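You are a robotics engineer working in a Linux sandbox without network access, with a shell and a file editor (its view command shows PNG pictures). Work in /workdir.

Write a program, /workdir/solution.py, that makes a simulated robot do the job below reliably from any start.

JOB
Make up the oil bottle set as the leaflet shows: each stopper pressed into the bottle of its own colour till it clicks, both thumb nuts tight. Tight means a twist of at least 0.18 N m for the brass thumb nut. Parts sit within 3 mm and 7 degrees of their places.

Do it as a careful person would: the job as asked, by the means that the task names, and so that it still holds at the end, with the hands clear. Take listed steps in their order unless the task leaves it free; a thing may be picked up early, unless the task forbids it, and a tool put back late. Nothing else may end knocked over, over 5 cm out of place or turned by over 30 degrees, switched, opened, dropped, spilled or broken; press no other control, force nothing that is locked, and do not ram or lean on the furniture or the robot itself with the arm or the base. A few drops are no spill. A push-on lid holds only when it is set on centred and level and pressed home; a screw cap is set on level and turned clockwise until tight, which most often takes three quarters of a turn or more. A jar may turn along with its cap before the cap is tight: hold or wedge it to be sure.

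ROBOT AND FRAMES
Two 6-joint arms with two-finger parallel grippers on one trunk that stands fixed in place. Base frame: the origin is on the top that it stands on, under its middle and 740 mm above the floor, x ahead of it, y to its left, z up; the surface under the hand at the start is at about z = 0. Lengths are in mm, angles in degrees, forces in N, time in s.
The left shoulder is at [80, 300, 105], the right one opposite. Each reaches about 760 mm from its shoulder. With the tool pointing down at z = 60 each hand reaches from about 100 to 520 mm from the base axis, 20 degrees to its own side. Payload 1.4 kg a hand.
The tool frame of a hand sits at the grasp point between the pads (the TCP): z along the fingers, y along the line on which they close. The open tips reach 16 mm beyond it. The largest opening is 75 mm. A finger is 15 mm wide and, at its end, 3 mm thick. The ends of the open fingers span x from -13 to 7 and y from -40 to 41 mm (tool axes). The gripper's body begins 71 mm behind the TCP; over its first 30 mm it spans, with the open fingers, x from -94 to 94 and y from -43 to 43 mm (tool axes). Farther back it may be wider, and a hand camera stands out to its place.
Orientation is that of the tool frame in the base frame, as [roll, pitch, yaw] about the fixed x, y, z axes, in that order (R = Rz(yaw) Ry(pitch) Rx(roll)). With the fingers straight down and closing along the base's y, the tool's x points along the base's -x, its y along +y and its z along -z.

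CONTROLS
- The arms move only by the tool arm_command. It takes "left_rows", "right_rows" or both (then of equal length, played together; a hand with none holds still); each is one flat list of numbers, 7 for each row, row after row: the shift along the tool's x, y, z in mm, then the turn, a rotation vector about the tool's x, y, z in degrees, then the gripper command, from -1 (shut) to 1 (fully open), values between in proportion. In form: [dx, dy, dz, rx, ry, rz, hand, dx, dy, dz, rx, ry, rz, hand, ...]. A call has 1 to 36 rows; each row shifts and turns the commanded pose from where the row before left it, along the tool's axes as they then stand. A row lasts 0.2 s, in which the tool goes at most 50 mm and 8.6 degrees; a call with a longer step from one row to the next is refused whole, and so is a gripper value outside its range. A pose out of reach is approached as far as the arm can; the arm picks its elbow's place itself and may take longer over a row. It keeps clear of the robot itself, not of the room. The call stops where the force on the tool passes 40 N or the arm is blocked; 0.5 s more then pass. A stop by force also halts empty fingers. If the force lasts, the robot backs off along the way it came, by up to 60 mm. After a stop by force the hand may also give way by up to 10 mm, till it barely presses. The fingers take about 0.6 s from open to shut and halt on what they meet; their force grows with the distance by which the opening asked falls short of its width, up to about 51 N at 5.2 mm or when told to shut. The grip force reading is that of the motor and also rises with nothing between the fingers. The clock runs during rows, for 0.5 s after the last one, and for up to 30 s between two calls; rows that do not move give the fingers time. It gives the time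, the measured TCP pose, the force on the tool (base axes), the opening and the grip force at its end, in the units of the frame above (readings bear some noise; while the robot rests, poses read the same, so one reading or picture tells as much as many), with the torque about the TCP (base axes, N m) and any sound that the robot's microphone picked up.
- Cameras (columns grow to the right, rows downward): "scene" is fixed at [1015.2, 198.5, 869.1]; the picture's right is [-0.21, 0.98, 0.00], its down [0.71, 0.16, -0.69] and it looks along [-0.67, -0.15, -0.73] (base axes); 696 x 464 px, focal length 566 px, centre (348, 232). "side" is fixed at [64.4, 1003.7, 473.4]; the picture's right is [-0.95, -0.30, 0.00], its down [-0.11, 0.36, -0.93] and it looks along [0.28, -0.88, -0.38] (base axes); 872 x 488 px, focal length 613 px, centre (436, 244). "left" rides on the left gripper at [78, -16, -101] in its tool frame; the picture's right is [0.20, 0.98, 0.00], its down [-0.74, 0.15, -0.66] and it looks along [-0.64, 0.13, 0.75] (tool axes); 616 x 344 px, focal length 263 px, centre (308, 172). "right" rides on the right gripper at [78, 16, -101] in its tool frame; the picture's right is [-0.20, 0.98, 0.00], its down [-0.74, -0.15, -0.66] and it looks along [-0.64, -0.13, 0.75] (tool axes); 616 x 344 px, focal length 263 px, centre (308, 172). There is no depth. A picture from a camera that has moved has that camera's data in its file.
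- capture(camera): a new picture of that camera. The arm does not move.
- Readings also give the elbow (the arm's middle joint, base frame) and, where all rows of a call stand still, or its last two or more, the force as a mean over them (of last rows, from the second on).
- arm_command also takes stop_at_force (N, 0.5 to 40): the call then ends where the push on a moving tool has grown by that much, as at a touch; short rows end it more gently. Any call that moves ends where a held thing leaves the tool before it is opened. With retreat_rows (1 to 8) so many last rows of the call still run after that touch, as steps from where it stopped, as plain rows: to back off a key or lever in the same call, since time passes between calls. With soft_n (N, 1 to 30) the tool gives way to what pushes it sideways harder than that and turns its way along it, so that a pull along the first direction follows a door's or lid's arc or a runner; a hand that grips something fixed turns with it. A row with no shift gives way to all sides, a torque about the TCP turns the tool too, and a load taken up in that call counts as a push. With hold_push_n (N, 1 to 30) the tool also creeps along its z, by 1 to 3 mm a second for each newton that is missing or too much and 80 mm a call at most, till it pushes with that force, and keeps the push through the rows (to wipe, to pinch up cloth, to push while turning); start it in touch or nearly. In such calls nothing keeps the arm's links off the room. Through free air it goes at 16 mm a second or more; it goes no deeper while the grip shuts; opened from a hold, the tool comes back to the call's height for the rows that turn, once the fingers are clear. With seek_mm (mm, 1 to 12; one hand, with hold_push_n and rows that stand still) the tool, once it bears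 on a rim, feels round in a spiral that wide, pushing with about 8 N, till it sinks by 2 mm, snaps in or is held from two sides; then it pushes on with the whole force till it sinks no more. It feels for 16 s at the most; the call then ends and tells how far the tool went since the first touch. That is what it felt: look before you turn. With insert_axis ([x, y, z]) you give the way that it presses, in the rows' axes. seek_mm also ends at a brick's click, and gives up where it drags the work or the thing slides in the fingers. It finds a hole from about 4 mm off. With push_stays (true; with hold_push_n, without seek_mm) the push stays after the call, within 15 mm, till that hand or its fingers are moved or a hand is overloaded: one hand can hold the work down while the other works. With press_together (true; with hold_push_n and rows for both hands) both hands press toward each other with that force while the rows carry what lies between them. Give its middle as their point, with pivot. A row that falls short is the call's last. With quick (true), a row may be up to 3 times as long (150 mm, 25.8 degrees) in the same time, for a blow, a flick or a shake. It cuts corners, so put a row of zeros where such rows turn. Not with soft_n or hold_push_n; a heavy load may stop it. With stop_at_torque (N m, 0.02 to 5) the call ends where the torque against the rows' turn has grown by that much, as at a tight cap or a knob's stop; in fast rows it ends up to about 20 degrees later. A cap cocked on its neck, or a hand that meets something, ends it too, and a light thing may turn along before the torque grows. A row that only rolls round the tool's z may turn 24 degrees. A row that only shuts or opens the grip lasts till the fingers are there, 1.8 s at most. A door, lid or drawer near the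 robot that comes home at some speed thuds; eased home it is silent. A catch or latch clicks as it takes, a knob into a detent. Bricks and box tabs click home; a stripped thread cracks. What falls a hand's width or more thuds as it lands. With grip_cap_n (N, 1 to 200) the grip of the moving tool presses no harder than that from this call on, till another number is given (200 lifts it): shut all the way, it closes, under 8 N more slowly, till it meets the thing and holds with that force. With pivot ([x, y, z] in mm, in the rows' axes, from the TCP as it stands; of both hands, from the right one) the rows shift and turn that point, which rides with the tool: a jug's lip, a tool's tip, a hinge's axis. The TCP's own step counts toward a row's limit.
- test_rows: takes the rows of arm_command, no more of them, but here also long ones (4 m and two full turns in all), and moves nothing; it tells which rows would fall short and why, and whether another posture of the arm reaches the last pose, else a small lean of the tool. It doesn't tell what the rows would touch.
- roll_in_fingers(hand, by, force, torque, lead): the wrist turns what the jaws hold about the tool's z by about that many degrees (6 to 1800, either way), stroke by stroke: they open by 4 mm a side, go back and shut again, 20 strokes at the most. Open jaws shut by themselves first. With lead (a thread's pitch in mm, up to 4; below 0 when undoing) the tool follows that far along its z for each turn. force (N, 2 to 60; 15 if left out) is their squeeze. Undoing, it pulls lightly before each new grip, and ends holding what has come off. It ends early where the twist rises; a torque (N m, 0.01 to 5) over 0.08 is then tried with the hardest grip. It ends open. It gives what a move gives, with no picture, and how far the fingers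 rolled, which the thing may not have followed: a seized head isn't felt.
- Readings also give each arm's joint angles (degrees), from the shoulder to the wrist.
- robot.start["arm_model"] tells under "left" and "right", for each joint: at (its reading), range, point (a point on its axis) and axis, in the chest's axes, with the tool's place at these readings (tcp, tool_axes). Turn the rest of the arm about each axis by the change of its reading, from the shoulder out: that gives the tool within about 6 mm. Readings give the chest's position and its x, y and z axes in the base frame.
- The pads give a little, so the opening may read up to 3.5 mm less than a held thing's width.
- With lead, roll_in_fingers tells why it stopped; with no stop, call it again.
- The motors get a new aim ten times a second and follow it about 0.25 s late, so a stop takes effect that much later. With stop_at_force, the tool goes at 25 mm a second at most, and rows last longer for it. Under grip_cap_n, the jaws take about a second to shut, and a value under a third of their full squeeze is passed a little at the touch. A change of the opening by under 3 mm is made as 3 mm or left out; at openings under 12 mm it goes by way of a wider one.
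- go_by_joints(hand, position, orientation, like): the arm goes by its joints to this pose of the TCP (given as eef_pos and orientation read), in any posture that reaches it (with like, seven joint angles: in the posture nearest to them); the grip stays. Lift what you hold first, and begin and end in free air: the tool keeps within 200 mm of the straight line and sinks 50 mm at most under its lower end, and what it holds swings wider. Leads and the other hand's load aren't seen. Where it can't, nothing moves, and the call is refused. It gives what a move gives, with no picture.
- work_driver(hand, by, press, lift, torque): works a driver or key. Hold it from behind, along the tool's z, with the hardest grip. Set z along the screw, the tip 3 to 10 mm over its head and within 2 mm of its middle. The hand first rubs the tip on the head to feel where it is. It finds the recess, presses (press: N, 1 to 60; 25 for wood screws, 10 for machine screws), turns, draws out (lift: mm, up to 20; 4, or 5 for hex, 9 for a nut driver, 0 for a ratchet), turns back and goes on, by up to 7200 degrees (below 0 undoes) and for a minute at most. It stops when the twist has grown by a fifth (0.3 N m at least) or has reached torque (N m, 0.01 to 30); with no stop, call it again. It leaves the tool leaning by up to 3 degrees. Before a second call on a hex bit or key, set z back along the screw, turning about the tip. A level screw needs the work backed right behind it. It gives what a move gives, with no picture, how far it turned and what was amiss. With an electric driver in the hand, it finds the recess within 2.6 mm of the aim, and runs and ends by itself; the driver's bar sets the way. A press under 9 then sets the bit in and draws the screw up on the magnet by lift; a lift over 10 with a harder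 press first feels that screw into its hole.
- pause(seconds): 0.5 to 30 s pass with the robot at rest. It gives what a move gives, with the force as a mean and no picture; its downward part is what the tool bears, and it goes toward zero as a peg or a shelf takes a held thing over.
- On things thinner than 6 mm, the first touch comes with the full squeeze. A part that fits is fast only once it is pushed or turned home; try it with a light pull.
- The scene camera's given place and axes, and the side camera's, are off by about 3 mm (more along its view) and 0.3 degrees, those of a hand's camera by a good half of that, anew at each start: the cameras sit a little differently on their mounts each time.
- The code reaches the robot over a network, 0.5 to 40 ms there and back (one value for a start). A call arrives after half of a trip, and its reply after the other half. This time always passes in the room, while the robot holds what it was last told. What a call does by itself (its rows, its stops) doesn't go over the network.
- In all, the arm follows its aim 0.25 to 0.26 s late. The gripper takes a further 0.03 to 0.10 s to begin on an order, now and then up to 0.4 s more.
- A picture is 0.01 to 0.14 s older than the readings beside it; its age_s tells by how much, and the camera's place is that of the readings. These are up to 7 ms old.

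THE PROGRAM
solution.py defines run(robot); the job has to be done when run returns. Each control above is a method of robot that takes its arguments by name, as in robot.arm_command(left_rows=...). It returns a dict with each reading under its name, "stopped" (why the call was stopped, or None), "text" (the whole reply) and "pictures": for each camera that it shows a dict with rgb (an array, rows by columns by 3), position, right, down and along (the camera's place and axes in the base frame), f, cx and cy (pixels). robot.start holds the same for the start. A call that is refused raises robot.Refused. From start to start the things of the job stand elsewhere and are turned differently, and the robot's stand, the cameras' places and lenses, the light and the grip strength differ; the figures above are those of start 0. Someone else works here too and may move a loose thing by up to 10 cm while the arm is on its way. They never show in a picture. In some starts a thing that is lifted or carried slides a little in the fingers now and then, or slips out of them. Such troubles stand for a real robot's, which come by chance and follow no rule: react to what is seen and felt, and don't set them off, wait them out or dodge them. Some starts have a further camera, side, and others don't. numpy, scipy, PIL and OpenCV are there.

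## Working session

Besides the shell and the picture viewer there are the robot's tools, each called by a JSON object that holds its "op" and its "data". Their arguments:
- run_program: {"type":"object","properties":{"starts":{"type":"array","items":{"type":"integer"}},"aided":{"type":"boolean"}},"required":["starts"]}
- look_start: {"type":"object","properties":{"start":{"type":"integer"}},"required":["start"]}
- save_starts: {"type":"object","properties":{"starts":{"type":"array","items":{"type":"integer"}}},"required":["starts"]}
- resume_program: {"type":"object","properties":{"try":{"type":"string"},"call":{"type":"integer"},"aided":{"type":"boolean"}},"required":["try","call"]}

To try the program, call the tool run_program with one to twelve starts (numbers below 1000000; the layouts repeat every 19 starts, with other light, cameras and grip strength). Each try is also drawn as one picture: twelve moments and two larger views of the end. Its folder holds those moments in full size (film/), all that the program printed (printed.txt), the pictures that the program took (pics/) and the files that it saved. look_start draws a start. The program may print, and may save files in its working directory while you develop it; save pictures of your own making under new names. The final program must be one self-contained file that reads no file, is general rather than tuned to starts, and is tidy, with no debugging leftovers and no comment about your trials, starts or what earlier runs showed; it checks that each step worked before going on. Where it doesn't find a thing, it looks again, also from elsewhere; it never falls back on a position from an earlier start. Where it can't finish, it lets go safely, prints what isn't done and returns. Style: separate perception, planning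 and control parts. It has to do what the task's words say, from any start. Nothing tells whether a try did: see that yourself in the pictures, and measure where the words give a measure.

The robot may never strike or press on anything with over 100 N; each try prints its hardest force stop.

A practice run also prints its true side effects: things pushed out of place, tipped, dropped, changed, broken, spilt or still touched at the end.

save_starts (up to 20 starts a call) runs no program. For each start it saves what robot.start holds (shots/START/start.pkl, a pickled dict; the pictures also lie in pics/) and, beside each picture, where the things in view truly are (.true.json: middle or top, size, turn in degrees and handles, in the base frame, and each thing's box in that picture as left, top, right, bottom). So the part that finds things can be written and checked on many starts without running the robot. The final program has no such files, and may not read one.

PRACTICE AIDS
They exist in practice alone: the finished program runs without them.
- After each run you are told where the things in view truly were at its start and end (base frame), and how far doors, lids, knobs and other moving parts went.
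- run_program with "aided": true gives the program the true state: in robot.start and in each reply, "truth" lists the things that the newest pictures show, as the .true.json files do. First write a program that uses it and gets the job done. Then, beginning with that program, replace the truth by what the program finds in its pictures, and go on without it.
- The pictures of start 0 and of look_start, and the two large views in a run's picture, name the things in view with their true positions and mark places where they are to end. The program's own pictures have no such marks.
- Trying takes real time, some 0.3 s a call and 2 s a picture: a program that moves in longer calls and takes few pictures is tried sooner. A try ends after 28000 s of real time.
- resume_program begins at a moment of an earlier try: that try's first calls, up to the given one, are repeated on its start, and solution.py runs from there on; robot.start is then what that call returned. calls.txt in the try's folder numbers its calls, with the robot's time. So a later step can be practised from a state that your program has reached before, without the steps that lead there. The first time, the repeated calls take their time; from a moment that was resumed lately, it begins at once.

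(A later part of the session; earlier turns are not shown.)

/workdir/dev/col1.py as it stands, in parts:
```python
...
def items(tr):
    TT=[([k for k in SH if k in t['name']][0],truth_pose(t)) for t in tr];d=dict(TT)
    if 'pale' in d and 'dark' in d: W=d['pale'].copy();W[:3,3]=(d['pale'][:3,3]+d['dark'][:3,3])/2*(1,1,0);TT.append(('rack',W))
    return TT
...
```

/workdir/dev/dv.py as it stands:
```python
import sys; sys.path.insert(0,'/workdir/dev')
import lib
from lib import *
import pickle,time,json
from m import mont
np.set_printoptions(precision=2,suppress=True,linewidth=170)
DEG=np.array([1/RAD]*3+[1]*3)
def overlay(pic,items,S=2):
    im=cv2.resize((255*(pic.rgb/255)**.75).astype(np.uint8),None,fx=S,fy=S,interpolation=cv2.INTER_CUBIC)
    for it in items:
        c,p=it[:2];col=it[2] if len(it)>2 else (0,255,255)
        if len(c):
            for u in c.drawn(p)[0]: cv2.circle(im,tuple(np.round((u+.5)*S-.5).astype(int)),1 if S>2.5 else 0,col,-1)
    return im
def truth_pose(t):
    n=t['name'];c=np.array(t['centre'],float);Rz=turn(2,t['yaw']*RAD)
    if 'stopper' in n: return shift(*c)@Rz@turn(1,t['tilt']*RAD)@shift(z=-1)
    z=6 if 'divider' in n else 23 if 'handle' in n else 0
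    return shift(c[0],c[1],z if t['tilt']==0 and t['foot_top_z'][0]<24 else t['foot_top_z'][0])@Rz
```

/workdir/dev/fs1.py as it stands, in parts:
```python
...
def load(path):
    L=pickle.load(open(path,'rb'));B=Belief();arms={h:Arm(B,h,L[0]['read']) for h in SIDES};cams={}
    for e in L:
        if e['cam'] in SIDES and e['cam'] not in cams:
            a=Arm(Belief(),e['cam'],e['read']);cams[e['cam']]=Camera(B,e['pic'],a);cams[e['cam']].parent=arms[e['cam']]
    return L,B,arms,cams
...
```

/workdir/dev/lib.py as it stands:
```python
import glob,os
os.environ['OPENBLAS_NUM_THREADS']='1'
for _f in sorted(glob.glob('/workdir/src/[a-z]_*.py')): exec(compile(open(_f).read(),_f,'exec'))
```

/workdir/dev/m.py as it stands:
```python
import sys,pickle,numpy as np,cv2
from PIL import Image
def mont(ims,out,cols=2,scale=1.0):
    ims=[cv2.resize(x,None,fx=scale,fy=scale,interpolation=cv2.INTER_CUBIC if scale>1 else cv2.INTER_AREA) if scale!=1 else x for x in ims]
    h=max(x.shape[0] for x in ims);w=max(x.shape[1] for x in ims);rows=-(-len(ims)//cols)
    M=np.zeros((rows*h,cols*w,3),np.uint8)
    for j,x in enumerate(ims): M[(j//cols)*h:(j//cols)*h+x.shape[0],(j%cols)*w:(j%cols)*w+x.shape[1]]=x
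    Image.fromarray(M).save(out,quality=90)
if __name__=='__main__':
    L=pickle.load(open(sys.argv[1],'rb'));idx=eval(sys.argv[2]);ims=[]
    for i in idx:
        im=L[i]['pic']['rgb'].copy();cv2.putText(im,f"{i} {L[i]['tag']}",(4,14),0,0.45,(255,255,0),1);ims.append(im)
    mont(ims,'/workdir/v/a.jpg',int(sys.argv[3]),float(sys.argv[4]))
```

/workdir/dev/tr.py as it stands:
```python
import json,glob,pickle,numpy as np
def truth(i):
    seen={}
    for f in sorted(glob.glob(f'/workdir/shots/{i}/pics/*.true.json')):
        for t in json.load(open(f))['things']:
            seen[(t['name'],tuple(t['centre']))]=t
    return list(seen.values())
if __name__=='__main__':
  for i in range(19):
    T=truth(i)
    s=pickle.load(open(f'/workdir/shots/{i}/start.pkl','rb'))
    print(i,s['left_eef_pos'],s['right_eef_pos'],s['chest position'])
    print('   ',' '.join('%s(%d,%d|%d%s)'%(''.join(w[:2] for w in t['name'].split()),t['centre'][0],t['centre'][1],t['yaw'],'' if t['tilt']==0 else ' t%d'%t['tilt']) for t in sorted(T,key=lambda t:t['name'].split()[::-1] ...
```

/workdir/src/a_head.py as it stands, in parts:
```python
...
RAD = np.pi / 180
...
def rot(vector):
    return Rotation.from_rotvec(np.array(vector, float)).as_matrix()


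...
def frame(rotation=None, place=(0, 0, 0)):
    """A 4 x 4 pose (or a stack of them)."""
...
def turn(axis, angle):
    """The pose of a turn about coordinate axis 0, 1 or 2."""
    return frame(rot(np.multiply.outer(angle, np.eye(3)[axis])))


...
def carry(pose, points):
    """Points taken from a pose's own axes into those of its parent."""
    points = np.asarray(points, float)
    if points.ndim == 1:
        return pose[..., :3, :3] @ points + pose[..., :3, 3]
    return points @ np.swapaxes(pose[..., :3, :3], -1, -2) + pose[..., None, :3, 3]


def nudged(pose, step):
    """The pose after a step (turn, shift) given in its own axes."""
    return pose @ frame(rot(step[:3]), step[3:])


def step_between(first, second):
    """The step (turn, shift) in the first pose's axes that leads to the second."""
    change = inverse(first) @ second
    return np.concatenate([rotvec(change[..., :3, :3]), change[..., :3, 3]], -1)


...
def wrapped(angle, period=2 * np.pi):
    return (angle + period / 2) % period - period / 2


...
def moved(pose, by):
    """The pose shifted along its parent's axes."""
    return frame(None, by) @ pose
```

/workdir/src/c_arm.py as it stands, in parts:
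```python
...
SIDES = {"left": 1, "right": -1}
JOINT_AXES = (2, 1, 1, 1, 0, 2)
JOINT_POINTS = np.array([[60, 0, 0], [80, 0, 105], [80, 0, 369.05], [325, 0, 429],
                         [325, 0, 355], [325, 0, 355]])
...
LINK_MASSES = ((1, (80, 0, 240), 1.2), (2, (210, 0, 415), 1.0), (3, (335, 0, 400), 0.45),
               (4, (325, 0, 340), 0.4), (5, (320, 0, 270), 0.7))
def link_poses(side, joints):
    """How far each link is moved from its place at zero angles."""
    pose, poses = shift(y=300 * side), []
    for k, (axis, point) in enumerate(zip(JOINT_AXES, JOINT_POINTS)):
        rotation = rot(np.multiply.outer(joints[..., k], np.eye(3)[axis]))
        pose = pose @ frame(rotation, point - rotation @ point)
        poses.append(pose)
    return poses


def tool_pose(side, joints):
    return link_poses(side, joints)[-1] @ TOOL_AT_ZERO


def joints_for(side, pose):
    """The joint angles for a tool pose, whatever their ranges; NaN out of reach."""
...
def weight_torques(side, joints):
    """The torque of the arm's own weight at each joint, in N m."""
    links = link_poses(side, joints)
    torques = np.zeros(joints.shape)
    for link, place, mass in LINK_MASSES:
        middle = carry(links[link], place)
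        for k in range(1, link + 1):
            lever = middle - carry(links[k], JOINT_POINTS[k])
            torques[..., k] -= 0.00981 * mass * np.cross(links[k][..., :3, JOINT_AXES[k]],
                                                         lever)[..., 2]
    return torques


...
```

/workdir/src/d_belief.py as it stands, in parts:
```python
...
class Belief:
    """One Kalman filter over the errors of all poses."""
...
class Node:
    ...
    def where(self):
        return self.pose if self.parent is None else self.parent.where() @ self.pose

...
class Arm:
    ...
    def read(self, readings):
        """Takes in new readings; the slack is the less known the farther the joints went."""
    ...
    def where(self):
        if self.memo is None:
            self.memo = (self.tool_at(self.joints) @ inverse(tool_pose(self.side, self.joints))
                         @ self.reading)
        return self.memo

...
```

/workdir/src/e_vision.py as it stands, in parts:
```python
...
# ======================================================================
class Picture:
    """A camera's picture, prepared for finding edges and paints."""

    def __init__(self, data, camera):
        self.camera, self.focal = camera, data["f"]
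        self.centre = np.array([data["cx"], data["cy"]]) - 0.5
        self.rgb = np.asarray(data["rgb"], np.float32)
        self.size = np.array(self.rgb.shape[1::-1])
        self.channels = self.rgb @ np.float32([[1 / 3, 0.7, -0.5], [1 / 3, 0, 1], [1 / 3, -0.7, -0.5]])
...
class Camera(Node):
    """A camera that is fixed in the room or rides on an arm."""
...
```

View /workdir/v/a.png

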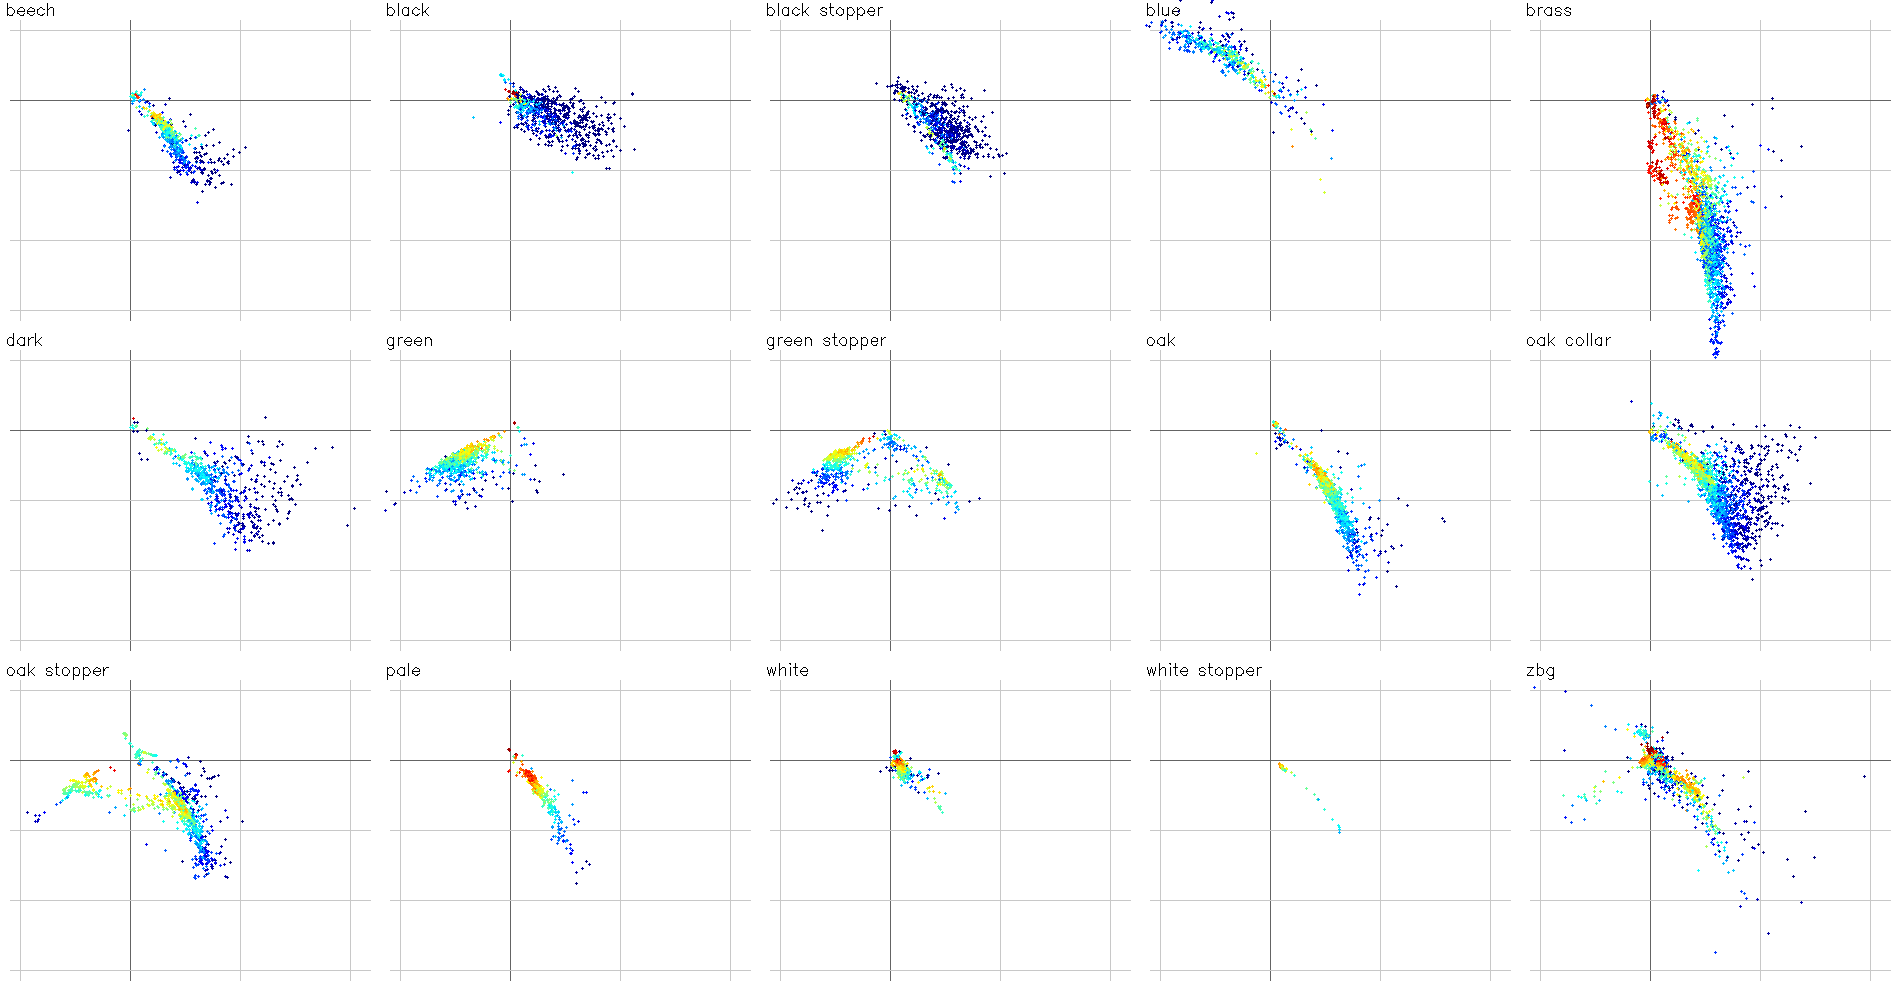

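```bash
cd /workdir; python3 - <<'E'
s=open('src/a_head.py').read()
s=s.replace('''    return frame(rot(np.multiply.outer(angle, np.eye(3)[axis])))
''','''    pose = np.zeros(np.shape(angle) + (4, 4)) + np.eye(4)
    i, j = (axis + 1) % 3, (axis + 2) % 3
    pose[..., i, i] = pose[..., j, j] = np.cos(angle)
    pose[..., j, i], pose[..., i, j] = np.sin(angle), -np.sin(angle)
    return pose
''')
open('src/a_head.py','w').write(s)
s=open('src/c_arm.py').read()
s=s.replace('''        rotation = rot(np.multiply.outer(joints[..., k], np.eye(3)[axis]))
        pose = pose @ frame(rotation, point - rotation @ point)
''','''        step = turn(axis, joints[..., k])
        step[..., :3, 3] = point - step[..., :3, :3] @ point
        pose = pose @ step
''')
s=s.replace('''    for link, place, mass in LINK_MASSES:
        middle = carry(links[link], place)
        for k in range(1, link + 1):
            lever = middle - carry(links[k], JOINT_POINTS[k])
            torques[..., k] -= 0.00981 * mass * np.cross(links[k][..., :3, JOINT_AXES[k]],
                                                         lever)[..., 2]
    return torques''','''    total = moment = 0
    for k, place, mass in LINK_MASSES[::-1]:
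        total, moment = total + mass, moment + mass * carry(links[k], place)
        lever = moment - total * carry(links[k], JOINT_POINTS[k])
        axis = links[k][..., :3, JOINT_AXES[k]]
        torques[..., k] = 0.00981 * (axis[..., 1] * lever[..., 0] - axis[..., 0] * lever[..., 1])
    return torques''')
open('src/c_arm.py','w').write(s)
s=open('src/e_vision.py').read()
s=s.replace('''class Picture:''','''def ramp(value, zero, one):
    return np.clip((value - zero) / (one - zero), 0, 1)


def likeness(tones, paint):
    """How much tones (lightness, redness, blueness) look like a paint, from 0 to 1."""
    light, red, blue = cv2.split(cv2.GaussianBlur(tones, (0, 0), 1) if paint == "white" else tones)
    colour, hue = cv2.cartToPolar(red, -blue, angleInDegrees=True)
    tests = {
        "oak": ((colour, 0.2, 0.31), (hue, 32, 42), (hue, 78, 69), (light, -2, -1.4)),
        "beech": ((colour, 0.08, 0.16), (colour + 0.15 * light, 0.45, 0.3), (hue, 30, 42),
                  (hue, 78, 68)),
        "brass": ((colour + 0.5 * light.clip(0), 0.3, 0.5), (hue, 61, 69), (hue, 115, 100)),
        "pale": ((colour, 0.07, 0.14), (colour + 0.3 * light, 0.4, 0.3), (hue, 38, 48),
                 (hue, 85, 72), (light, -1.0, -0.4)),
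        "dark": ((colour, 0.16, 0.28), (hue, 12, 24), (hue, 60, 51), (light, -0.1, -0.45)),
        "green": ((red, -0.06, -0.14), (blue, 0.02, -0.05)),
        "blue": ((blue - red, 0.15, 0.3), (blue, 0.03, 0.12)),
        "black": ((light, -0.5, -1.1), (red, -0.02, 0.07), (blue, -0.5, -0.3)),
        "white": ((red, 0.015, 0.04), (colour, 0.26, 0.16), (light, -1.0, -0.5)),
        "label": ((red, 0.42, 0.55), (np.abs(wrapped(hue - 15, 360)), 32, 22)),
    }[paint]
    return np.min([ramp(*test) for test in tests], 0)


class Picture:''',1)
open('src/e_vision.py','w').write(s)
E
cat > /tmp/t.py <<'E'
import sys; sys.path.insert(0,'/workdir/dev')
from dv import *
s=pickle.load(open('shots/0/start.pkl','rb'));B=Belief();a=Arm(B,'left',s);cam=Camera(B,s['pictures']['left'],a)
H=np.array([[7,40,16],[7,-40,16],[-96,62,-50],[-96,-62,-50],[7,62,-60],[7,-62,-60],[100,0,-111]],float)
for q in ([0,-20,-5,-2,45,-90],[0,-15,-5,-3,45,-90],[0,-15,-5,-3,-45,90],[0,-25,5,-3,45,-90],[0,-25,5,-3,45,-110],[0,-25,5,-3,45,-70],[0,-5,-20,-3,45,-90],[0,-5,-20,-3,45,-115],[0,-5,-20,-3,60,-115]):
    T=tool_pose(1,np.array(q)*RAD);C=T@cam.pose;print(q,T[:3,3],carry(T,H)[:,2].min().round(),C[:3,3],C[:3,2],C[:3,1])
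import glob
for i in range(19):
    s=pickle.load(open(f'shots/{i}/start.pkl','rb'));B=Belief()
    if i<1 or i==6: print(i,[Arm(B,h,s).joints/RAD for h in SIDES])
from tr import truth
print([(i,int(min(t['centre'][1] for t in truth(i))),int(max(t['centre'][0] for t in truth(i)))) for i in range(19)])
E
python3 /tmp/t.py
```

```text
[0, -20, -5, -2, 45, -90] [259.26 448.7  368.01] 311.0 [187.18 432.84 473.52] [ 0.57  0.08 -0.82] [ 0.16 -0.99  0.02]
[0, -15, -5, -3, 45, -90] [284.08 448.7  352.46] 298.0 [219.54 432.84 462.74] [ 0.51  0.08 -0.86] [ 0.16 -0.99  0.01]
[0, -15, -5, -3, -45, 90] [284.08 151.3  352.46] 298.0 [249.59 167.16 475.49] [ 0.26 -0.08 -0.96] [-0.12  0.99 -0.11]
[0, -25, 5, -3, 45, -90] [240.83 448.7  336.72] 283.0 [176.29 432.84 447.  ] [ 0.51  0.08 -0.86] [ 0.16 -0.99  0.01]
[0, -25, 5, -3, 45, -110] [255.42 446.83 340.87] 293.0 [216.23 431.57 462.57] [ 0.3   0.07 -0.95] [-0.07 -0.99 -0.1 ]
[0, -25, 5, -3, 45, -70] [227.71 446.83 329.11] 279.0 [142.25 423.68 422.59] [ 0.68  0.14 -0.72] [ 0.36 -0.92  0.16]
[0, -5, -20, -3, 45, -90] [329.04 448.7  384.23] 326.0 [255.13 432.84 488.46] [ 0.58  0.08 -0.81] [ 0.16 -0.99  0.02]
[0, -5, -20, -3, 45, -115] [346.82 445.79 390.38] 338.0 [303.67 429.61 510.61] [ 0.33  0.08 -0.94] [-0.13 -0.98 -0.13]
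[0, -5, -20, -3, 60, -115] [327.68 463.96 426.39] 357.0 [288.51 415.61 539.11] [ 0.3   0.33 -0.89] [-0.01 -0.94 -0.35]
0 [array([ -0.3,  25.8, -12.6, -11.7,  -0.2,   0.5]), array([  0.3,  26.7, -16.3,  -8.5,   0.2,  -0.5])]
6 [array([ 36. ,   1.3,  16.1, -16.4,  -0.1, -35.9]), array([  0.4,  26.5, -16.4,  -8.1,   0.3,  -0.4])]
[(0, -367, 549), (1, -417, 583), (2, -474, 522), (3, -431, 593), (4, -381, 558), (5, -315, 560), (6, -128, 546), (7, -661, 633), (8, -339, 568), (9, -411, 551), (10, -512, 483), (11, -426, 577), (12, -412, 556), (13, -516, 526), (14, -578, 493), (15, -642, 618), (16, -469, 546), (17, -553, 587), (18, -448, 535)]
```

```bash
cd /workdir; cat > src/h_control.py <<'E'
# ======================================================================
# Control: driving the arms
# ======================================================================
class Hand:
    """Drives one arm through joint angles, given as its readings should show them."""

    def __init__(self, robot, world, arm):
        self.robot, self.world, self.arm = robot, world, arm
        self.aim, self.width = arm.reading.copy(), 75.0
        self.middle, self.play = np.zeros(6), np.full(6, 0.22 * RAD)
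        self.heading = np.zeros(6)

    def joints(self):
        return joints_for(self.arm.side, self.arm.reading)

    def command(self):
        return joints_for(self.arm.side, self.aim)

    def send(self, aims, width=None, **options):
        """Plays commanded tool poses, one a row."""
        self.width = float(np.clip(self.width if width is None else width, 0, 75))
        steps = []
        for aim in aims:
            size = step_between(self.aim, aim)
            count = int(max(np.linalg.norm(size[:3]) / (8.4 * RAD), np.linalg.norm(size[3:]) / 49)) + 1
            for left in range(count, 0, -1):
                step = step_between(self.aim, aim) / left
                steps.append(np.r_[step[3:], step[:3] / RAD, self.width / 37.5 - 1])
                self.aim = nudged(self.aim, step)
        for first in range(0, len(steps), 36):
            rows = np.ravel(steps[first:first + 36]).tolist()
            reply = self.robot.arm_command(**{self.arm.name + "_rows": rows}, **options)
            self.world.read(reply)
            if reply["stopped"]:
                self.aim = self.arm.reading.copy()
                break
        return reply

    def travel(self, path, width=None):
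        """Goes briskly through waypoints, easing into each."""
        rows, start = [], self.command()
        for end in np.asarray(path):
            poses = tool_pose(self.arm.side, np.linspace(start, end, 12))
            steps = step_between(poses[:-1], poses[1:])
            count = int(17 * max(np.linalg.norm(steps[:, :3], axis=1).max() / (8 * RAD),
                                 np.linalg.norm(steps[:, 3:], axis=1).max() / 40)) + 2
            part = np.linspace(0, 1, count + 1)[1:, None]
            rows += list(start + (end - start) * part ** 2 * (3 - 2 * part))
            start = end
        self.heading[:] = self.middle[:] = 0
        return self.send(tool_pose(self.arm.side, np.array(rows + rows[-1:])), width)

    def creep(self, targets, width=None, free=True, **options):
        """Goes slowly through joint angles, leading each joint by its friction."""
        start, before = self.joints(), self.heading
        lead, last, rows = self.command() - start, start, []
        for target in targets:
            way = np.sign(target - last) * (np.abs(target - last) > 0.035 * RAD)
            self.heading = np.where(way, way, self.heading)
            lead = np.where(way, self.middle + self.play * way, lead)
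            last = np.where(way, target, last)
            rows.append(last + lead)
        reply = self.send(tool_pose(self.arm.side, np.array(rows + rows[-1:])), width, **options)
        if free and not reply["stopped"]:
            middle = self.command() - self.joints() - self.play * self.heading
            went = (self.joints() - start) * self.heading > 0.08 * RAD
            wider = went * (before * self.heading < 0) * (middle - self.middle) * self.heading
            wider = np.clip(self.play + 0.2 * wider, 0.08 * RAD, 0.5 * RAD) - self.play
            self.play += wider
            self.middle = np.where(last != start, middle - wider * self.heading, self.middle)
        return reply
E
cat > dev/rec.py <<'E'
import pickle,time,numpy as np,cv2
class Recorder:
    """Wraps the robot and logs every call (dev only)."""
    def __init__(s,robot):
        s._r=robot;s.start=robot.start;s.Refused=robot.Refused;s.n=0;s.f=open('log.pk','wb');s.note=None;s.truth=robot.start.get('truth');s._w('start',{},robot.start)
    def _w(s,name,kw,r):
        r={k:v for k,v in r.items()}
        if r.get('truth'): s.truth=r['truth']
        r['pictures']={k:{**p,'rgb':cv2.imencode('.png',np.asarray(p['rgb']),[cv2.IMWRITE_PNG_COMPRESSION,1])[1]} for k,p in (r.get('pictures') or {}).items()}
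        pickle.dump(dict(n=s.n,name=name,kw=kw,r=r,note=s.note() if s.note else None),s.f);s.f.flush()
    def __getattr__(s,name):
        def call(**kw):
            r=getattr(s._r,name)(**kw);s.n+=1;s._w(name,kw,r);return r
        return call
def read_log(path,pics=True):
    out=[]
    with open(path+'/log.pk','rb') as f:
        while True:
            try: e=pickle.load(f)
            except (EOFError,pickle.UnpicklingError): break
            if pics:
                for p in e['r']['pictures'].values(): p['rgb']=cv2.imdecode(p['rgb'],1)
            out.append(e)
    return out
E
cat > solution.py <<'E'
import sys; sys.path.insert(0,'/workdir/dev')
from lib import *
from rec import Recorder
class W:
    def __init__(s,start): s.B=Belief();s.arms={h:Arm(s.B,h,start) for h in SIDES}
    def read(s,r):
        for a in s.arms.values(): a.read(r)
def run(robot):
    robot=Recorder(robot);w=W(robot.start);H={h:Hand(robot,w,w.arms[h]) for h in SIDES}
    robot.note=lambda:{h:(H[h].aim.copy(),H[h].play.copy()) for h in H}
    def Q(h,q): s=SIDES[h];return np.array(q)*(s,1,1,1,s,s)*RAD
    for h in H:
        q=H[h].joints();q[1]-=25*RAD;H[h].travel([q,Q(h,[75,-25,5,-4,0,0])])
    for c in ('scene','side'):
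        if c in robot.start['pictures']: robot.capture(camera=c)
    rng=np.random.default_rng(0)
    for h in H:
        for q in ([75,-25,10,-4,-45,90],[35,-25,10,-4,-45,90],[-5,-25,10,-4,-45,90],[-5,-25,10,-4,45,-100],[-50,-25,10,-4,45,-100]):
            H[h].travel([Q(h,q)]);robot.capture(camera=h)
        H[h].travel([Q(h,[0,-15,-5,-15,0,0])]);robot.capture(camera=h)
        for k in range(3):
            T=moved(w.arms[h].reading,rng.normal(size=3)*2);t=joints_for(SIDES[h],T);E=[]
            for i in range(4):
                H[h].creep([t]);E.append(np.linalg.norm(w.arms[h].reading[:3,3]-T[:3,3]))
            print(h,np.round(E,1),end=' ')
        H[h].travel([Q(h,[75,-25,5,-4,0,0])])
E
```

```text
(no output)
```

{"op": "run_program", "data": {"starts": [0,1,3,6,7,8,13,15]}}

```text
start 0: the program ran to its end; ended at 101 s after 56 calls; force stops 0; side effects: none; picture: runs/009_start0/film.png
truly, at the start (base frame, mm): oak caddy middle [474.0, -5.0, 105.0], turned -173.0 degrees; pale divider middle [293.0, 317.0, 34.0], turned -105.0 degrees; dark divider middle [340.0, 305.0, 34.0], turned -105.0 degrees; oak handle middle [502.0, 249.0, 29.0], turned -91.0 degrees; green oil bottle middle [240.0, -205.0, 64.0], turned -124.0 degrees; cork drip collar middle [387.0, 126.0, 6.0], turned -111.0 degrees; black oil bottle middle [447.0, -152.0, 64.0], turned -54.0 degrees; cork drip collar middle [159.0, 40.0, 6.0], turned 124.0 degrees; white oil bottle middle [549.0, -287.0, 64.0], turned -80.0 degrees; cork drip collar middle [386.0, -281.0, 6.0], turned -167.0 degrees; blue oil bottle middle [431.0, -367.0, 64.0], turned -115.0 degrees; cork drip collar middle [253.0, 73.0, 6.0], turned -116.0 degrees; brass thumb nut middle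 [157.0, 183.0, 8.0], turned 25.0 degrees; brass thumb nut middle [275.0, 477.0, 8.0], turned -100.0 degrees; green stopper middle [427.0, 482.0, 14.0], turned -87.0 degrees; black stopper middle [452.0, 338.0, 13.0], turned 179.0 degrees
truly, at the end (base frame, mm): oak caddy middle [474.0, -5.0, 105.0], turned -173.0 degrees; pale divider middle [293.0, 317.0, 34.0], turned -105.0 degrees; dark divider middle [340.0, 305.0, 34.0], turned -105.0 degrees; oak handle middle [502.0, 249.0, 29.0], turned -91.0 degrees; green oil bottle middle [240.0, -205.0, 64.0], turned -124.0 degrees; cork drip collar middle [387.0, 126.0, 6.0], turned -111.0 degrees; black oil bottle middle [447.0, -152.0, 64.0], turned -54.0 degrees; cork drip collar middle [159.0, 40.0, 6.0], turned 124.0 degrees; white oil bottle middle [549.0, -287.0, 64.0], turned -80.0 degrees; cork drip collar middle [386.0, -281.0, 6.0], turned -167.0 degrees; blue oil bottle middle [431.0, -367.0, 64.0], turned -115.0 degrees; cork drip collar middle [253.0, 73.0, 6.0], turned -116.0 degrees; brass thumb nut middle [157.0, 183.0, 8.0], turned 25.0 degrees; brass thumb nut middle [275.0, 477.0, 8.0], turned -100.0 degrees; green stopper middle [427.0, 482.0, 14.0], turned -87.0 degrees; black stopper middle [452.0, 338.0, 13.0], turned 179.0 degrees
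left [1.6 1.4 1.6 2.5] left [2.5 2.7 1.9 0.4] left [0.3 0.6 2.1 0.7] right [1.1 2.1 1.1 1.6] right [0.5 0.6 0.9 1.2] right [0.9 0.4 0.7 1.3]

start 1: the program ran to its end; ended at 100 s after 56 calls; force stops 0; side effects: none; picture: runs/009_start1/film.png
truly, at the start (base frame, mm): oak caddy middle [449.0, 47.0, 105.0], turned 180.0 degrees; pale divider middle [290.0, 213.0, 34.0], turned -92.0 degrees; dark divider middle [338.0, 211.0, 34.0], turned -92.0 degrees; oak handle middle [477.0, 329.0, 29.0], turned -90.0 degrees; green oil bottle middle [329.0, -78.0, 64.0], turned 164.0 degrees; cork drip collar middle [333.0, -237.0, 6.0], turned -26.0 degrees; black oil bottle middle [521.0, -149.0, 64.0], turned -83.0 degrees; cork drip collar middle [583.0, -237.0, 6.0], turned 54.0 degrees; white oil bottle middle [256.0, -205.0, 64.0], turned 153.0 degrees; cork drip collar middle [179.0, -417.0, 6.0], turned -61.0 degrees; blue oil bottle middle [281.0, -339.0, 64.0], turned 158.0 degrees; cork drip collar middle [455.0, -387.0, 6.0], turned -37.0 degrees; brass thumb nut middle [252.0, 451.0, 8.0], turned -120.0 degrees; brass thumb nut middle [417.0, 497.0, 8.0], turned -14.0 degrees; green stopper middle [447.0, -100.0, 14.0], turned -51.0 degrees; black stopper middle [317.0, 410.0, 14.0], turned -175.0 degrees
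truly, at the end (base frame, mm): oak caddy middle [449.0, 47.0, 105.0], turned 180.0 degrees; pale divider middle [290.0, 213.0, 34.0], turned -92.0 degrees; dark divider middle [338.0, 211.0, 34.0], turned -92.0 degrees; oak handle middle [477.0, 329.0, 29.0], turned -90.0 degrees; green oil bottle middle [329.0, -78.0, 64.0], turned 164.0 degrees; cork drip collar middle [333.0, -237.0, 6.0], turned -26.0 degrees; black oil bottle middle [521.0, -149.0, 64.0], turned -83.0 degrees; cork drip collar middle [583.0, -237.0, 6.0], turned 54.0 degrees; white oil bottle middle [256.0, -205.0, 64.0], turned 153.0 degrees; cork drip collar middle [179.0, -417.0, 6.0], turned -61.0 degrees; blue oil bottle middle [281.0, -339.0, 64.0], turned 158.0 degrees; cork drip collar middle [455.0, -387.0, 6.0], turned -37.0 degrees; brass thumb nut middle [252.0, 451.0, 8.0], turned -120.0 degrees; brass thumb nut middle [417.0, 497.0, 8.0], turned -14.0 degrees; green stopper middle [447.0, -100.0, 14.0], turned -51.0 degrees; black stopper middle [317.0, 410.0, 14.0], turned -175.0 degrees
left [0.5 0.9 1.3 0.6] left [1.2 1.  0.4 1.7] left [1.2 0.6 1.6 0.2] right [0.5 2.7 0.7 1.6] right [0.9 1.3 0.3 1. ] right [1.1 1.5 0.5 0.5]

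start 3: the program ran to its end; ended at 101 s after 56 calls; force stops 0; side effects: none; picture: runs/009_start3/film.png
truly, at the start (base frame, mm): oak caddy middle [216.0, -40.0, 105.0], turned -86.0 degrees; pale divider middle [286.0, 256.0, 34.0], turned -80.0 degrees; dark divider middle [334.0, 265.0, 34.0], turned -80.0 degrees; oak handle middle [498.0, 301.0, 29.0], turned -86.0 degrees; green oil bottle middle [332.0, 36.0, 64.0], turned 91.0 degrees; cork drip collar middle [581.0, -230.0, 6.0], turned -161.0 degrees; black oil bottle middle [414.0, -205.0, 64.0], turned 58.0 degrees; cork drip collar middle [361.0, 125.0, 6.0], turned 14.0 degrees; white oil bottle middle [480.0, 126.0, 64.0], turned 159.0 degrees; cork drip collar middle [340.0, -315.0, 6.0], turned 164.0 degrees; blue oil bottle middle [439.0, -344.0, 64.0], turned -67.0 degrees; cork drip collar middle [336.0, -431.0, 6.0], turned -165.0 degrees; brass thumb nut middle [403.0, -7.0, 8.0], turned 43.0 degrees; brass thumb nut middle [173.0, 350.0, 8.0], turned 164.0 degrees; green stopper middle [593.0, 32.0, 12.0], turned 14.0 degrees; black stopper middle [105.0, 161.0, 14.0], turned -19.0 degrees
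truly, at the end (base frame, mm): oak caddy middle [216.0, -40.0, 105.0], turned -86.0 degrees; pale divider middle [286.0, 256.0, 34.0], turned -80.0 degrees; dark divider middle [334.0, 265.0, 34.0], turned -80.0 degrees; oak handle middle [498.0, 301.0, 29.0], turned -86.0 degrees; green oil bottle middle [332.0, 36.0, 64.0], turned 91.0 degrees; cork drip collar middle [581.0, -230.0, 6.0], turned -161.0 degrees; black oil bottle middle [414.0, -205.0, 64.0], turned 58.0 degrees; cork drip collar middle [361.0, 125.0, 6.0], turned 14.0 degrees; white oil bottle middle [480.0, 126.0, 64.0], turned 159.0 degrees; cork drip collar middle [340.0, -315.0, 6.0], turned 164.0 degrees; blue oil bottle middle [439.0, -344.0, 64.0], turned -67.0 degrees; cork drip collar middle [336.0, -431.0, 6.0], turned -165.0 degrees; brass thumb nut middle [403.0, -7.0, 8.0], turned 43.0 degrees; brass thumb nut middle [173.0, 350.0, 8.0], turned 164.0 degrees; green stopper middle [593.0, 32.0, 12.0], turned 14.0 degrees; black stopper middle [105.0, 161.0, 14.0], turned -19.0 degrees
left [0.9 1.4 1.  0.3] left [0.9 1.1 1.3 0.4] left [1.  0.8 1.8 3.4] right [1.1 1.6 0.6 1.2] right [1.7 1.3 1.4 1.2] right [0.6 0.6 0.6 1. ]

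start 6: the program ran to its end; ended at 97 s after 56 calls; force stops 1, the hardest at 49 N; side effects: none; picture: runs/009_start6/film.png
truly, at the start (base frame, mm): oak caddy middle [396.0, 256.0, 105.0], turned -89.0 degrees; pale divider middle [289.0, 471.0, 34.0], turned -92.0 degrees; dark divider middle [337.0, 470.0, 34.0], turned -92.0 degrees; oak handle middle [494.0, 514.0, 29.0], turned -74.0 degrees; green oil bottle middle [392.0, 5.0, 64.0], turned -141.0 degrees; cork drip collar middle [180.0, 230.0, 6.0], turned -83.0 degrees; black oil bottle middle [367.0, -123.0, 64.0], turned 115.0 degrees; cork drip collar middle [523.0, 98.0, 6.0], turned 54.0 degrees; white oil bottle middle [174.0, -81.0, 64.0], turned 91.0 degrees; cork drip collar middle [477.0, 20.0, 6.0], turned -26.0 degrees; blue oil bottle middle [280.0, -18.0, 64.0], turned -85.0 degrees; cork drip collar middle [508.0, -128.0, 6.0], turned 71.0 degrees; brass thumb nut middle [164.0, 476.0, 8.0], turned -62.0 degrees; brass thumb nut middle [516.0, 652.0, 8.0], turned 125.0 degrees; green stopper middle [225.0, 301.0, 13.0], turned -146.0 degrees; black stopper middle [546.0, 271.0, 14.0], turned -159.0 degrees
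truly, at the end (base frame, mm): oak caddy middle [396.0, 256.0, 105.0], turned -89.0 degrees; pale divider middle [289.0, 471.0, 34.0], turned -92.0 degrees; dark divider middle [337.0, 470.0, 34.0], turned -92.0 degrees; oak handle middle [494.0, 514.0, 29.0], turned -74.0 degrees; green oil bottle middle [392.0, 5.0, 64.0], turned -141.0 degrees; cork drip collar middle [180.0, 230.0, 6.0], turned -83.0 degrees; black oil bottle middle [367.0, -123.0, 64.0], turned 115.0 degrees; cork drip collar middle [523.0, 98.0, 6.0], turned 54.0 degrees; white oil bottle middle [174.0, -81.0, 64.0], turned 91.0 degrees; cork drip collar middle [477.0, 20.0, 6.0], turned -26.0 degrees; blue oil bottle middle [280.0, -18.0, 64.0], turned -85.0 degrees; cork drip collar middle [508.0, -128.0, 6.0], turned 71.0 degrees; brass thumb nut middle [164.0, 476.0, 8.0], turned -62.0 degrees; brass thumb nut middle [516.0, 652.0, 8.0], turned 125.0 degrees; green stopper middle [225.0, 301.0, 13.0], turned -146.0 degrees; black stopper middle [546.0, 271.0, 14.0], turned -159.0 degrees
left [2.1 1.3 1.4 1.5] left [1.6 2.4 0.5 0.5] left [0.8 1.6 1.3 1.4] right [2.6 1.5 0.5 1.8] right [1.4 1.4 1.  0.5] right [1.2 1.1 1.3 1. ]

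start 7: the program ran to its end; ended at 100 s after 56 calls; force stops 0; side effects: none; picture: runs/009_start7/film.png
truly, at the start (base frame, mm): oak caddy middle [402.0, -244.0, 105.0], turned -151.0 degrees; pale divider middle [296.0, -16.0, 34.0], turned -90.0 degrees; dark divider middle [344.0, -16.0, 34.0], turned -90.0 degrees; oak handle middle [495.0, 37.0, 29.0], turned -110.0 degrees; green oil bottle middle [633.0, -351.0, 64.0], turned -36.0 degrees; cork drip collar middle [415.0, -578.0, 6.0], turned -139.0 degrees; black oil bottle middle [191.0, -661.0, 64.0], turned -106.0 degrees; cork drip collar middle [213.0, -361.0, 6.0], turned 26.0 degrees; white oil bottle middle [323.0, -571.0, 64.0], turned 108.0 degrees; cork drip collar middle [92.0, -472.0, 6.0], turned 23.0 degrees; blue oil bottle middle [316.0, -478.0, 64.0], turned 70.0 degrees; cork drip collar middle [553.0, -563.0, 6.0], turned 52.0 degrees; brass thumb nut middle [225.0, -172.0, 8.0], turned -146.0 degrees; brass thumb nut middle [144.0, 129.0, 8.0], turned 119.0 degrees; green stopper middle [264.0, 124.0, 14.0], turned 138.0 degrees; black stopper middle [396.0, 146.0, 14.0], turned -105.0 degrees
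truly, at the end (base frame, mm): oak caddy middle [402.0, -244.0, 105.0], turned -151.0 degrees; pale divider middle [296.0, -16.0, 34.0], turned -90.0 degrees; dark divider middle [344.0, -16.0, 34.0], turned -90.0 degrees; oak handle middle [495.0, 37.0, 29.0], turned -110.0 degrees; green oil bottle middle [633.0, -351.0, 64.0], turned -36.0 degrees; cork drip collar middle [415.0, -578.0, 6.0], turned -139.0 degrees; black oil bottle middle [191.0, -661.0, 64.0], turned -106.0 degrees; cork drip collar middle [213.0, -361.0, 6.0], turned 26.0 degrees; white oil bottle middle [323.0, -571.0, 64.0], turned 108.0 degrees; blue oil bottle middle [316.0, -478.0, 64.0], turned 70.0 degrees; cork drip collar middle [553.0, -563.0, 6.0], turned 52.0 degrees; brass thumb nut middle [225.0, -172.0, 8.0], turned -146.0 degrees; brass thumb nut middle [144.0, 129.0, 8.0], turned 119.0 degrees; green stopper middle [264.0, 124.0, 14.0], turned 138.0 degrees; black stopper middle [396.0, 146.0, 14.0], turned -105.0 degrees; white stopper middle [101.0, -68.0, 14.0], turned -123.0 degrees
left [0.5 1.5 0.8 1.4] left [3.2 0.8 0.5 1.2] left [1.2 2.2 3.1 2.4] right [0.9 0.6 0.4 0.9] right [0.7 0.9 1.1 2. ] right [2.6 1.3 0.4 0.3]

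start 8: the program ran to its end; ended at 101 s after 56 calls; force stops 0; side effects: none; picture: runs/009_start8/film.png
truly, at the start (base frame, mm): oak caddy middle [379.0, 131.0, 105.0], turned -161.0 degrees; pale divider middle [245.0, 350.0, 34.0], turned -84.0 degrees; dark divider middle [293.0, 355.0, 34.0], turned -84.0 degrees; oak handle middle [500.0, 348.0, 29.0], turned -82.0 degrees; green oil bottle middle [300.0, -339.0, 64.0], turned -130.0 degrees; cork drip collar middle [378.0, -236.0, 6.0], turned -69.0 degrees; black oil bottle middle [356.0, -145.0, 64.0], turned 56.0 degrees; cork drip collar middle [516.0, -219.0, 6.0], turned 119.0 degrees; white oil bottle middle [206.0, -210.0, 64.0], turned 179.0 degrees; cork drip collar middle [532.0, -70.0, 6.0], turned -34.0 degrees; blue oil bottle middle [120.0, 14.0, 64.0], turned -5.0 degrees; brass thumb nut middle [192.0, 152.0, 8.0], turned -74.0 degrees; brass thumb nut middle [310.0, 477.0, 8.0], turned 66.0 degrees; green stopper middle [421.0, 559.0, 14.0], turned -72.0 degrees; black stopper middle [280.0, 528.0, 14.0], turned -22.0 degrees; white stopper middle [568.0, 325.0, 14.0], turned 59.0 degrees
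truly, at the end (base frame, mm): oak caddy middle [379.0, 131.0, 105.0], turned -161.0 degrees; pale divider middle [245.0, 350.0, 34.0], turned -84.0 degrees; dark divider middle [293.0, 355.0, 34.0], turned -84.0 degrees; oak handle middle [500.0, 348.0, 29.0], turned -82.0 degrees; green oil bottle middle [300.0, -339.0, 64.0], turned -130.0 degrees; black oil bottle middle [356.0, -145.0, 64.0], turned 56.0 degrees; cork drip collar middle [516.0, -219.0, 6.0], turned 119.0 degrees; white oil bottle middle [206.0, -210.0, 64.0], turned 179.0 degrees; cork drip collar middle [532.0, -70.0, 6.0], turned -34.0 degrees; blue oil bottle middle [120.0, 14.0, 64.0], turned -5.0 degrees; cork drip collar middle [400.0, -16.0, 6.0], turned -155.0 degrees; brass thumb nut middle [192.0, 152.0, 8.0], turned -74.0 degrees; brass thumb nut middle [310.0, 477.0, 8.0], turned 66.0 degrees; green stopper middle [421.0, 559.0, 14.0], turned -72.0 degrees; black stopper middle [280.0, 528.0, 14.0], turned -22.0 degrees; white stopper middle [568.0, 325.0, 14.0], turned 59.0 degrees
left [1.  2.9 1.1 1.6] left [2.5 1.2 0.8 0.9] left [1.1 1.1 1.8 1.3] right [2.  1.5 1.2 0.6] right [1.3 1.3 1.5 1.5] right [2.7 0.9 1.6 1. ]

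start 13: the program ran to its end; ended at 100 s after 56 calls; force stops 0; side effects: none; picture: runs/009_start13/film.png
truly, at the start (base frame, mm): oak caddy middle [330.0, -150.0, 105.0], turned -90.0 degrees; pale divider middle [293.0, 93.0, 34.0], turned -86.0 degrees; dark divider middle [341.0, 96.0, 34.0], turned -86.0 degrees; oak handle middle [503.0, 109.0, 29.0], turned -95.0 degrees; green oil bottle middle [170.0, -163.0, 64.0], turned -17.0 degrees; cork drip collar middle [435.0, -330.0, 6.0], turned -174.0 degrees; black oil bottle middle [520.0, -260.0, 64.0], turned 166.0 degrees; cork drip collar middle [451.0, -400.0, 6.0], turned 180.0 degrees; white oil bottle middle [526.0, -373.0, 64.0], turned -114.0 degrees; cork drip collar middle [356.0, -332.0, 6.0], turned -130.0 degrees; blue oil bottle middle [374.0, -516.0, 64.0], turned 129.0 degrees; cork drip collar middle [117.0, -440.0, 6.0], turned -171.0 degrees; brass thumb nut middle [389.0, 276.0, 8.0], turned 167.0 degrees; brass thumb nut middle [489.0, -33.0, 8.0], turned -138.0 degrees; green stopper middle [180.0, 126.0, 13.0], turned 139.0 degrees; black stopper middle [99.0, -79.0, 14.0], turned 125.0 degrees
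truly, at the end (base frame, mm): oak caddy middle [330.0, -150.0, 105.0], turned -90.0 degrees; pale divider middle [293.0, 93.0, 34.0], turned -86.0 degrees; dark divider middle [341.0, 96.0, 34.0], turned -86.0 degrees; oak handle middle [503.0, 109.0, 29.0], turned -95.0 degrees; green oil bottle middle [170.0, -163.0, 64.0], turned -17.0 degrees; cork drip collar middle [435.0, -330.0, 6.0], turned -174.0 degrees; black oil bottle middle [520.0, -260.0, 64.0], turned 166.0 degrees; cork drip collar middle [451.0, -400.0, 6.0], turned 180.0 degrees; white oil bottle middle [526.0, -373.0, 64.0], turned -114.0 degrees; cork drip collar middle [356.0, -332.0, 6.0], turned -130.0 degrees; blue oil bottle middle [374.0, -516.0, 64.0], turned 129.0 degrees; cork drip collar middle [117.0, -440.0, 6.0], turned -171.0 degrees; brass thumb nut middle [389.0, 276.0, 8.0], turned 167.0 degrees; brass thumb nut middle [489.0, -33.0, 8.0], turned -138.0 degrees; green stopper middle [180.0, 126.0, 13.0], turned 139.0 degrees; black stopper middle [99.0, -79.0, 14.0], turned 125.0 degrees
left [0.7 0.5 2.2 1.2] left [1.6 0.8 0.6 0.5] left [0.9 0.9 0.7 0.4] right [0.3 0.6 0.5 1.1] right [1.2 0.9 0.7 2.6] right [0.5 0.5 0.9 0.7]

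start 15: the program ran to its end; ended at 102 s after 56 calls; force stops 0; side effects: none; picture: runs/009_start15/film.png
truly, at the start (base frame, mm): oak caddy middle [266.0, -168.0, 105.0], turned -143.0 degrees; pale divider middle [227.0, 64.0, 34.0], turned -70.0 degrees; dark divider middle [273.0, 80.0, 34.0], turned -70.0 degrees; oak handle middle [495.0, 80.0, 29.0], turned -90.0 degrees; green oil bottle middle [303.0, -521.0, 64.0], turned -2.0 degrees; cork drip collar middle [341.0, -358.0, 6.0], turned 67.0 degrees; black oil bottle middle [455.0, -176.0, 64.0], turned -119.0 degrees; cork drip collar middle [324.0, -642.0, 6.0], turned 12.0 degrees; white oil bottle middle [388.0, -454.0, 64.0], turned 62.0 degrees; cork drip collar middle [245.0, -597.0, 6.0], turned -44.0 degrees; blue oil bottle middle [466.0, -358.0, 64.0], turned -149.0 degrees; cork drip collar middle [245.0, -443.0, 6.0], turned -105.0 degrees; brass thumb nut middle [618.0, -87.0, 8.0], turned -98.0 degrees; brass thumb nut middle [495.0, 215.0, 8.0], turned -140.0 degrees; green stopper middle [108.0, 152.0, 13.0], turned 175.0 degrees; black stopper middle [287.0, 245.0, 14.0], turned -35.0 degrees
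truly, at the end (base frame, mm): oak caddy middle [266.0, -168.0, 105.0], turned -143.0 degrees; pale divider middle [227.0, 64.0, 34.0], turned -70.0 degrees; dark divider middle [273.0, 80.0, 34.0], turned -70.0 degrees; oak handle middle [495.0, 80.0, 29.0], turned -90.0 degrees; green oil bottle middle [303.0, -521.0, 64.0], turned -2.0 degrees; cork drip collar middle [341.0, -358.0, 6.0], turned 67.0 degrees; black oil bottle middle [455.0, -176.0, 64.0], turned -119.0 degrees; cork drip collar middle [324.0, -642.0, 6.0], turned 12.0 degrees; white oil bottle middle [388.0, -454.0, 64.0], turned 62.0 degrees; cork drip collar middle [245.0, -597.0, 6.0], turned -44.0 degrees; blue oil bottle middle [466.0, -358.0, 64.0], turned -149.0 degrees; cork drip collar middle [245.0, -443.0, 6.0], turned -105.0 degrees; brass thumb nut middle [618.0, -87.0, 8.0], turned -98.0 degrees; brass thumb nut middle [495.0, 215.0, 8.0], turned -140.0 degrees; green stopper middle [108.0, 152.0, 13.0], turned 175.0 degrees; black stopper middle [287.0, 245.0, 14.0], turned -35.0 degrees
left [0.6 1.6 1.4 2.7] left [2.  1.9 1.  2.9] left [1.6 1.1 1.  1.3] right [1.4 0.6 0.8 1.8] right [1.4 0.7 0.8 1.2] right [0.6 0.6 0.8 0.7]
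```

```bash
cd /workdir; cat > /tmp/t.py <<'E'
import sys; sys.path.insert(0,'/workdir/dev')
from dv import *
from rec import read_log
L=read_log('runs/009_start6',False)
for e in L:
    if e['r'].get('stopped') or 'leant' in e['r'].get('text',''): print(e['n'],e['r']['stopped'],e['r']['right_eef_pos'],e['r']['left_eef_pos'],e['r']['right_joint angles'],e['r']['right_force'],[k for k in e['kw']],[l for l in e['r']['text'].split('\n') if 'leant' in l])
def rd(r,h): return frame(Rotation.from_euler('xyz',r[h+'_orientation'],degrees=True).as_matrix(),r[h+'_eef_pos'])
L=read_log('runs/009_start0',False);h='left';q0=None
for e in L[15:30]:
    if 'left_rows' in e['kw']:
        q=joints_for(1,rd(e['r'],h))/RAD;c=joints_for(1,e['note'][h][0])/RAD
        if q0 is None: q0=q.round()
        print(e['n'],c-q0,q-q0,c-q,round(e['r']['clock'],1))
E
python3 /tmp/t.py; cat runs/009_start0/calls.txt | sed -n 17,20p | cut -c1-300
```

```text
2 stopped in row 19 (right hand): the arm was blocked; the commanded pose is now the measured one [237.1, -398.4, 264.6] [105.7, 470.7, 245.7] [-41.5, -17.7, 0.0, 87.3, 87.9, 73.1, -6.3] [-0.9, -0.1, 0.0] ['right_rows'] ['the right forearm leant on something, up to 48 N']
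31 stopped in row 9 (right hand): the arm was blocked; the commanded pose is now the measured one [242.0, -382.2, 270.7] [106.4, 471.7, 247.1] [-43.9, -19.9, 0.0, 89.2, 87.5, 69.9, 13.7] [-0.3, 0.7, -0.7] ['right_rows'] ['the right forearm leant on something, up to 27 N']
56 stopped in row 14 (right hand): the force on the tool passed its limit at 49 N (the readings are from after the stop); the commanded pose is now the measured one [187.1, -393.4, 265.2] [106.6, 471.5, 247.1] [-59.3, -28.9, 0.0, 94.6, 90.0, 66.6, -6.0] [0.2, -0.4, 1.0] ['right_rows'] ['the right forearm leant on something, up to 17 N']
16 [ 0. -0.  0. -0. -0.  0.] [-0.37 -0.07  0.36 -0.09  0.47 -0.19] [ 0.37  0.07 -0.36  0.09 -0.47  0.19] 41.0
18 [-0.67  0.36 -0.35  0.41  0.73  0.09] [-0.48 -0.08  0.35  0.03  0.46 -0.34] [-0.18  0.44 -0.7   0.38  0.27  0.44] 42.0
19 [-0.19  0.58 -0.83  0.57  0.78  0.31] [-0.43  0.47 -0.44  0.26  0.83  0.19] [ 0.23  0.11 -0.39  0.3  -0.05  0.13] 42.9
20 [-0.19 -0.19 -0.08  0.05  0.03 -0.44] [-0.49  0.05 -0.23 -0.01  0.39 -0.01] [ 0.3  -0.24  0.15  0.06 -0.37 -0.43] 43.8
21 [-0.21  0.31  0.02  0.61  0.54 -0.56] [-0.26  0.26  0.1   0.44  0.47 -0.2 ] [ 0.05  0.05 -0.08  0.17  0.07 -0.36] 44.7
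22 [-0.95  0.44 -0.75  0.77  0.71  0.18] [-0.85  0.66 -0.89  0.93  0.68  0.12] [-0.1  -0.22  0.14 -0.17  0.02  0.05] 45.7
23 [-0.34 -0.18  0.16  0.17  0.26 -0.35] [-0.71  0.35 -0.63  0.58  0.66  0.09] [ 0.37 -0.53  0.78 -0.41 -0.4  -0.44] 46.6
24 [-0.19  0.2   0.59  0.17  0.26 -0.39] [-0.32  0.23  0.34  0.33  0.51  0.02] [ 0.13 -0.03  0.25 -0.16 -0.25 -0.41] 47.5
25 [-0.82  0.36 -0.31  0.44  0.63 -0.39] [-0.49  0.2   0.08  0.42  0.42 -0.26] [-0.33  0.17 -0.4   0.02  0.21 -0.13] 48.4
26 [ 0.13  0.68  0.34 -0.37 -0.06 -1.11] [ 0.07  0.75 -0.07  0.21 -0.06 -0.97] [ 0.06 -0.07  0.4  -0.58 -0.01 -0.14] 49.4
27 [ 0.13  0.11  0.65 -0.64  0.44 -0.37] [-0.33  0.71 -0.07  0.16  0.81 -0.14] [ 0.46 -0.61  0.72 -0.8  -0.37 -0.24] 50.3
28 [ 0.1  -0.09  0.97 -0.87 -0.4  -1.17] [-0.21  0.41  0.35 -0.36 -0.16 -0.82] [ 0.31 -0.5   0.62 -0.51 -0.24 -0.35] 51.2
29 [ 0.35  0.35  0.38 -0.14  0.05 -0.86] [ 0.35  0.4   0.31 -0.21 -0.19 -0.86] [ 0.   -0.04  0.07  0.07  0.24  0.  ] 52.1
17 41.0 s capture
18 42.0 s arm_command
19 42.9 s arm_command
20 43.8 s arm_command
```

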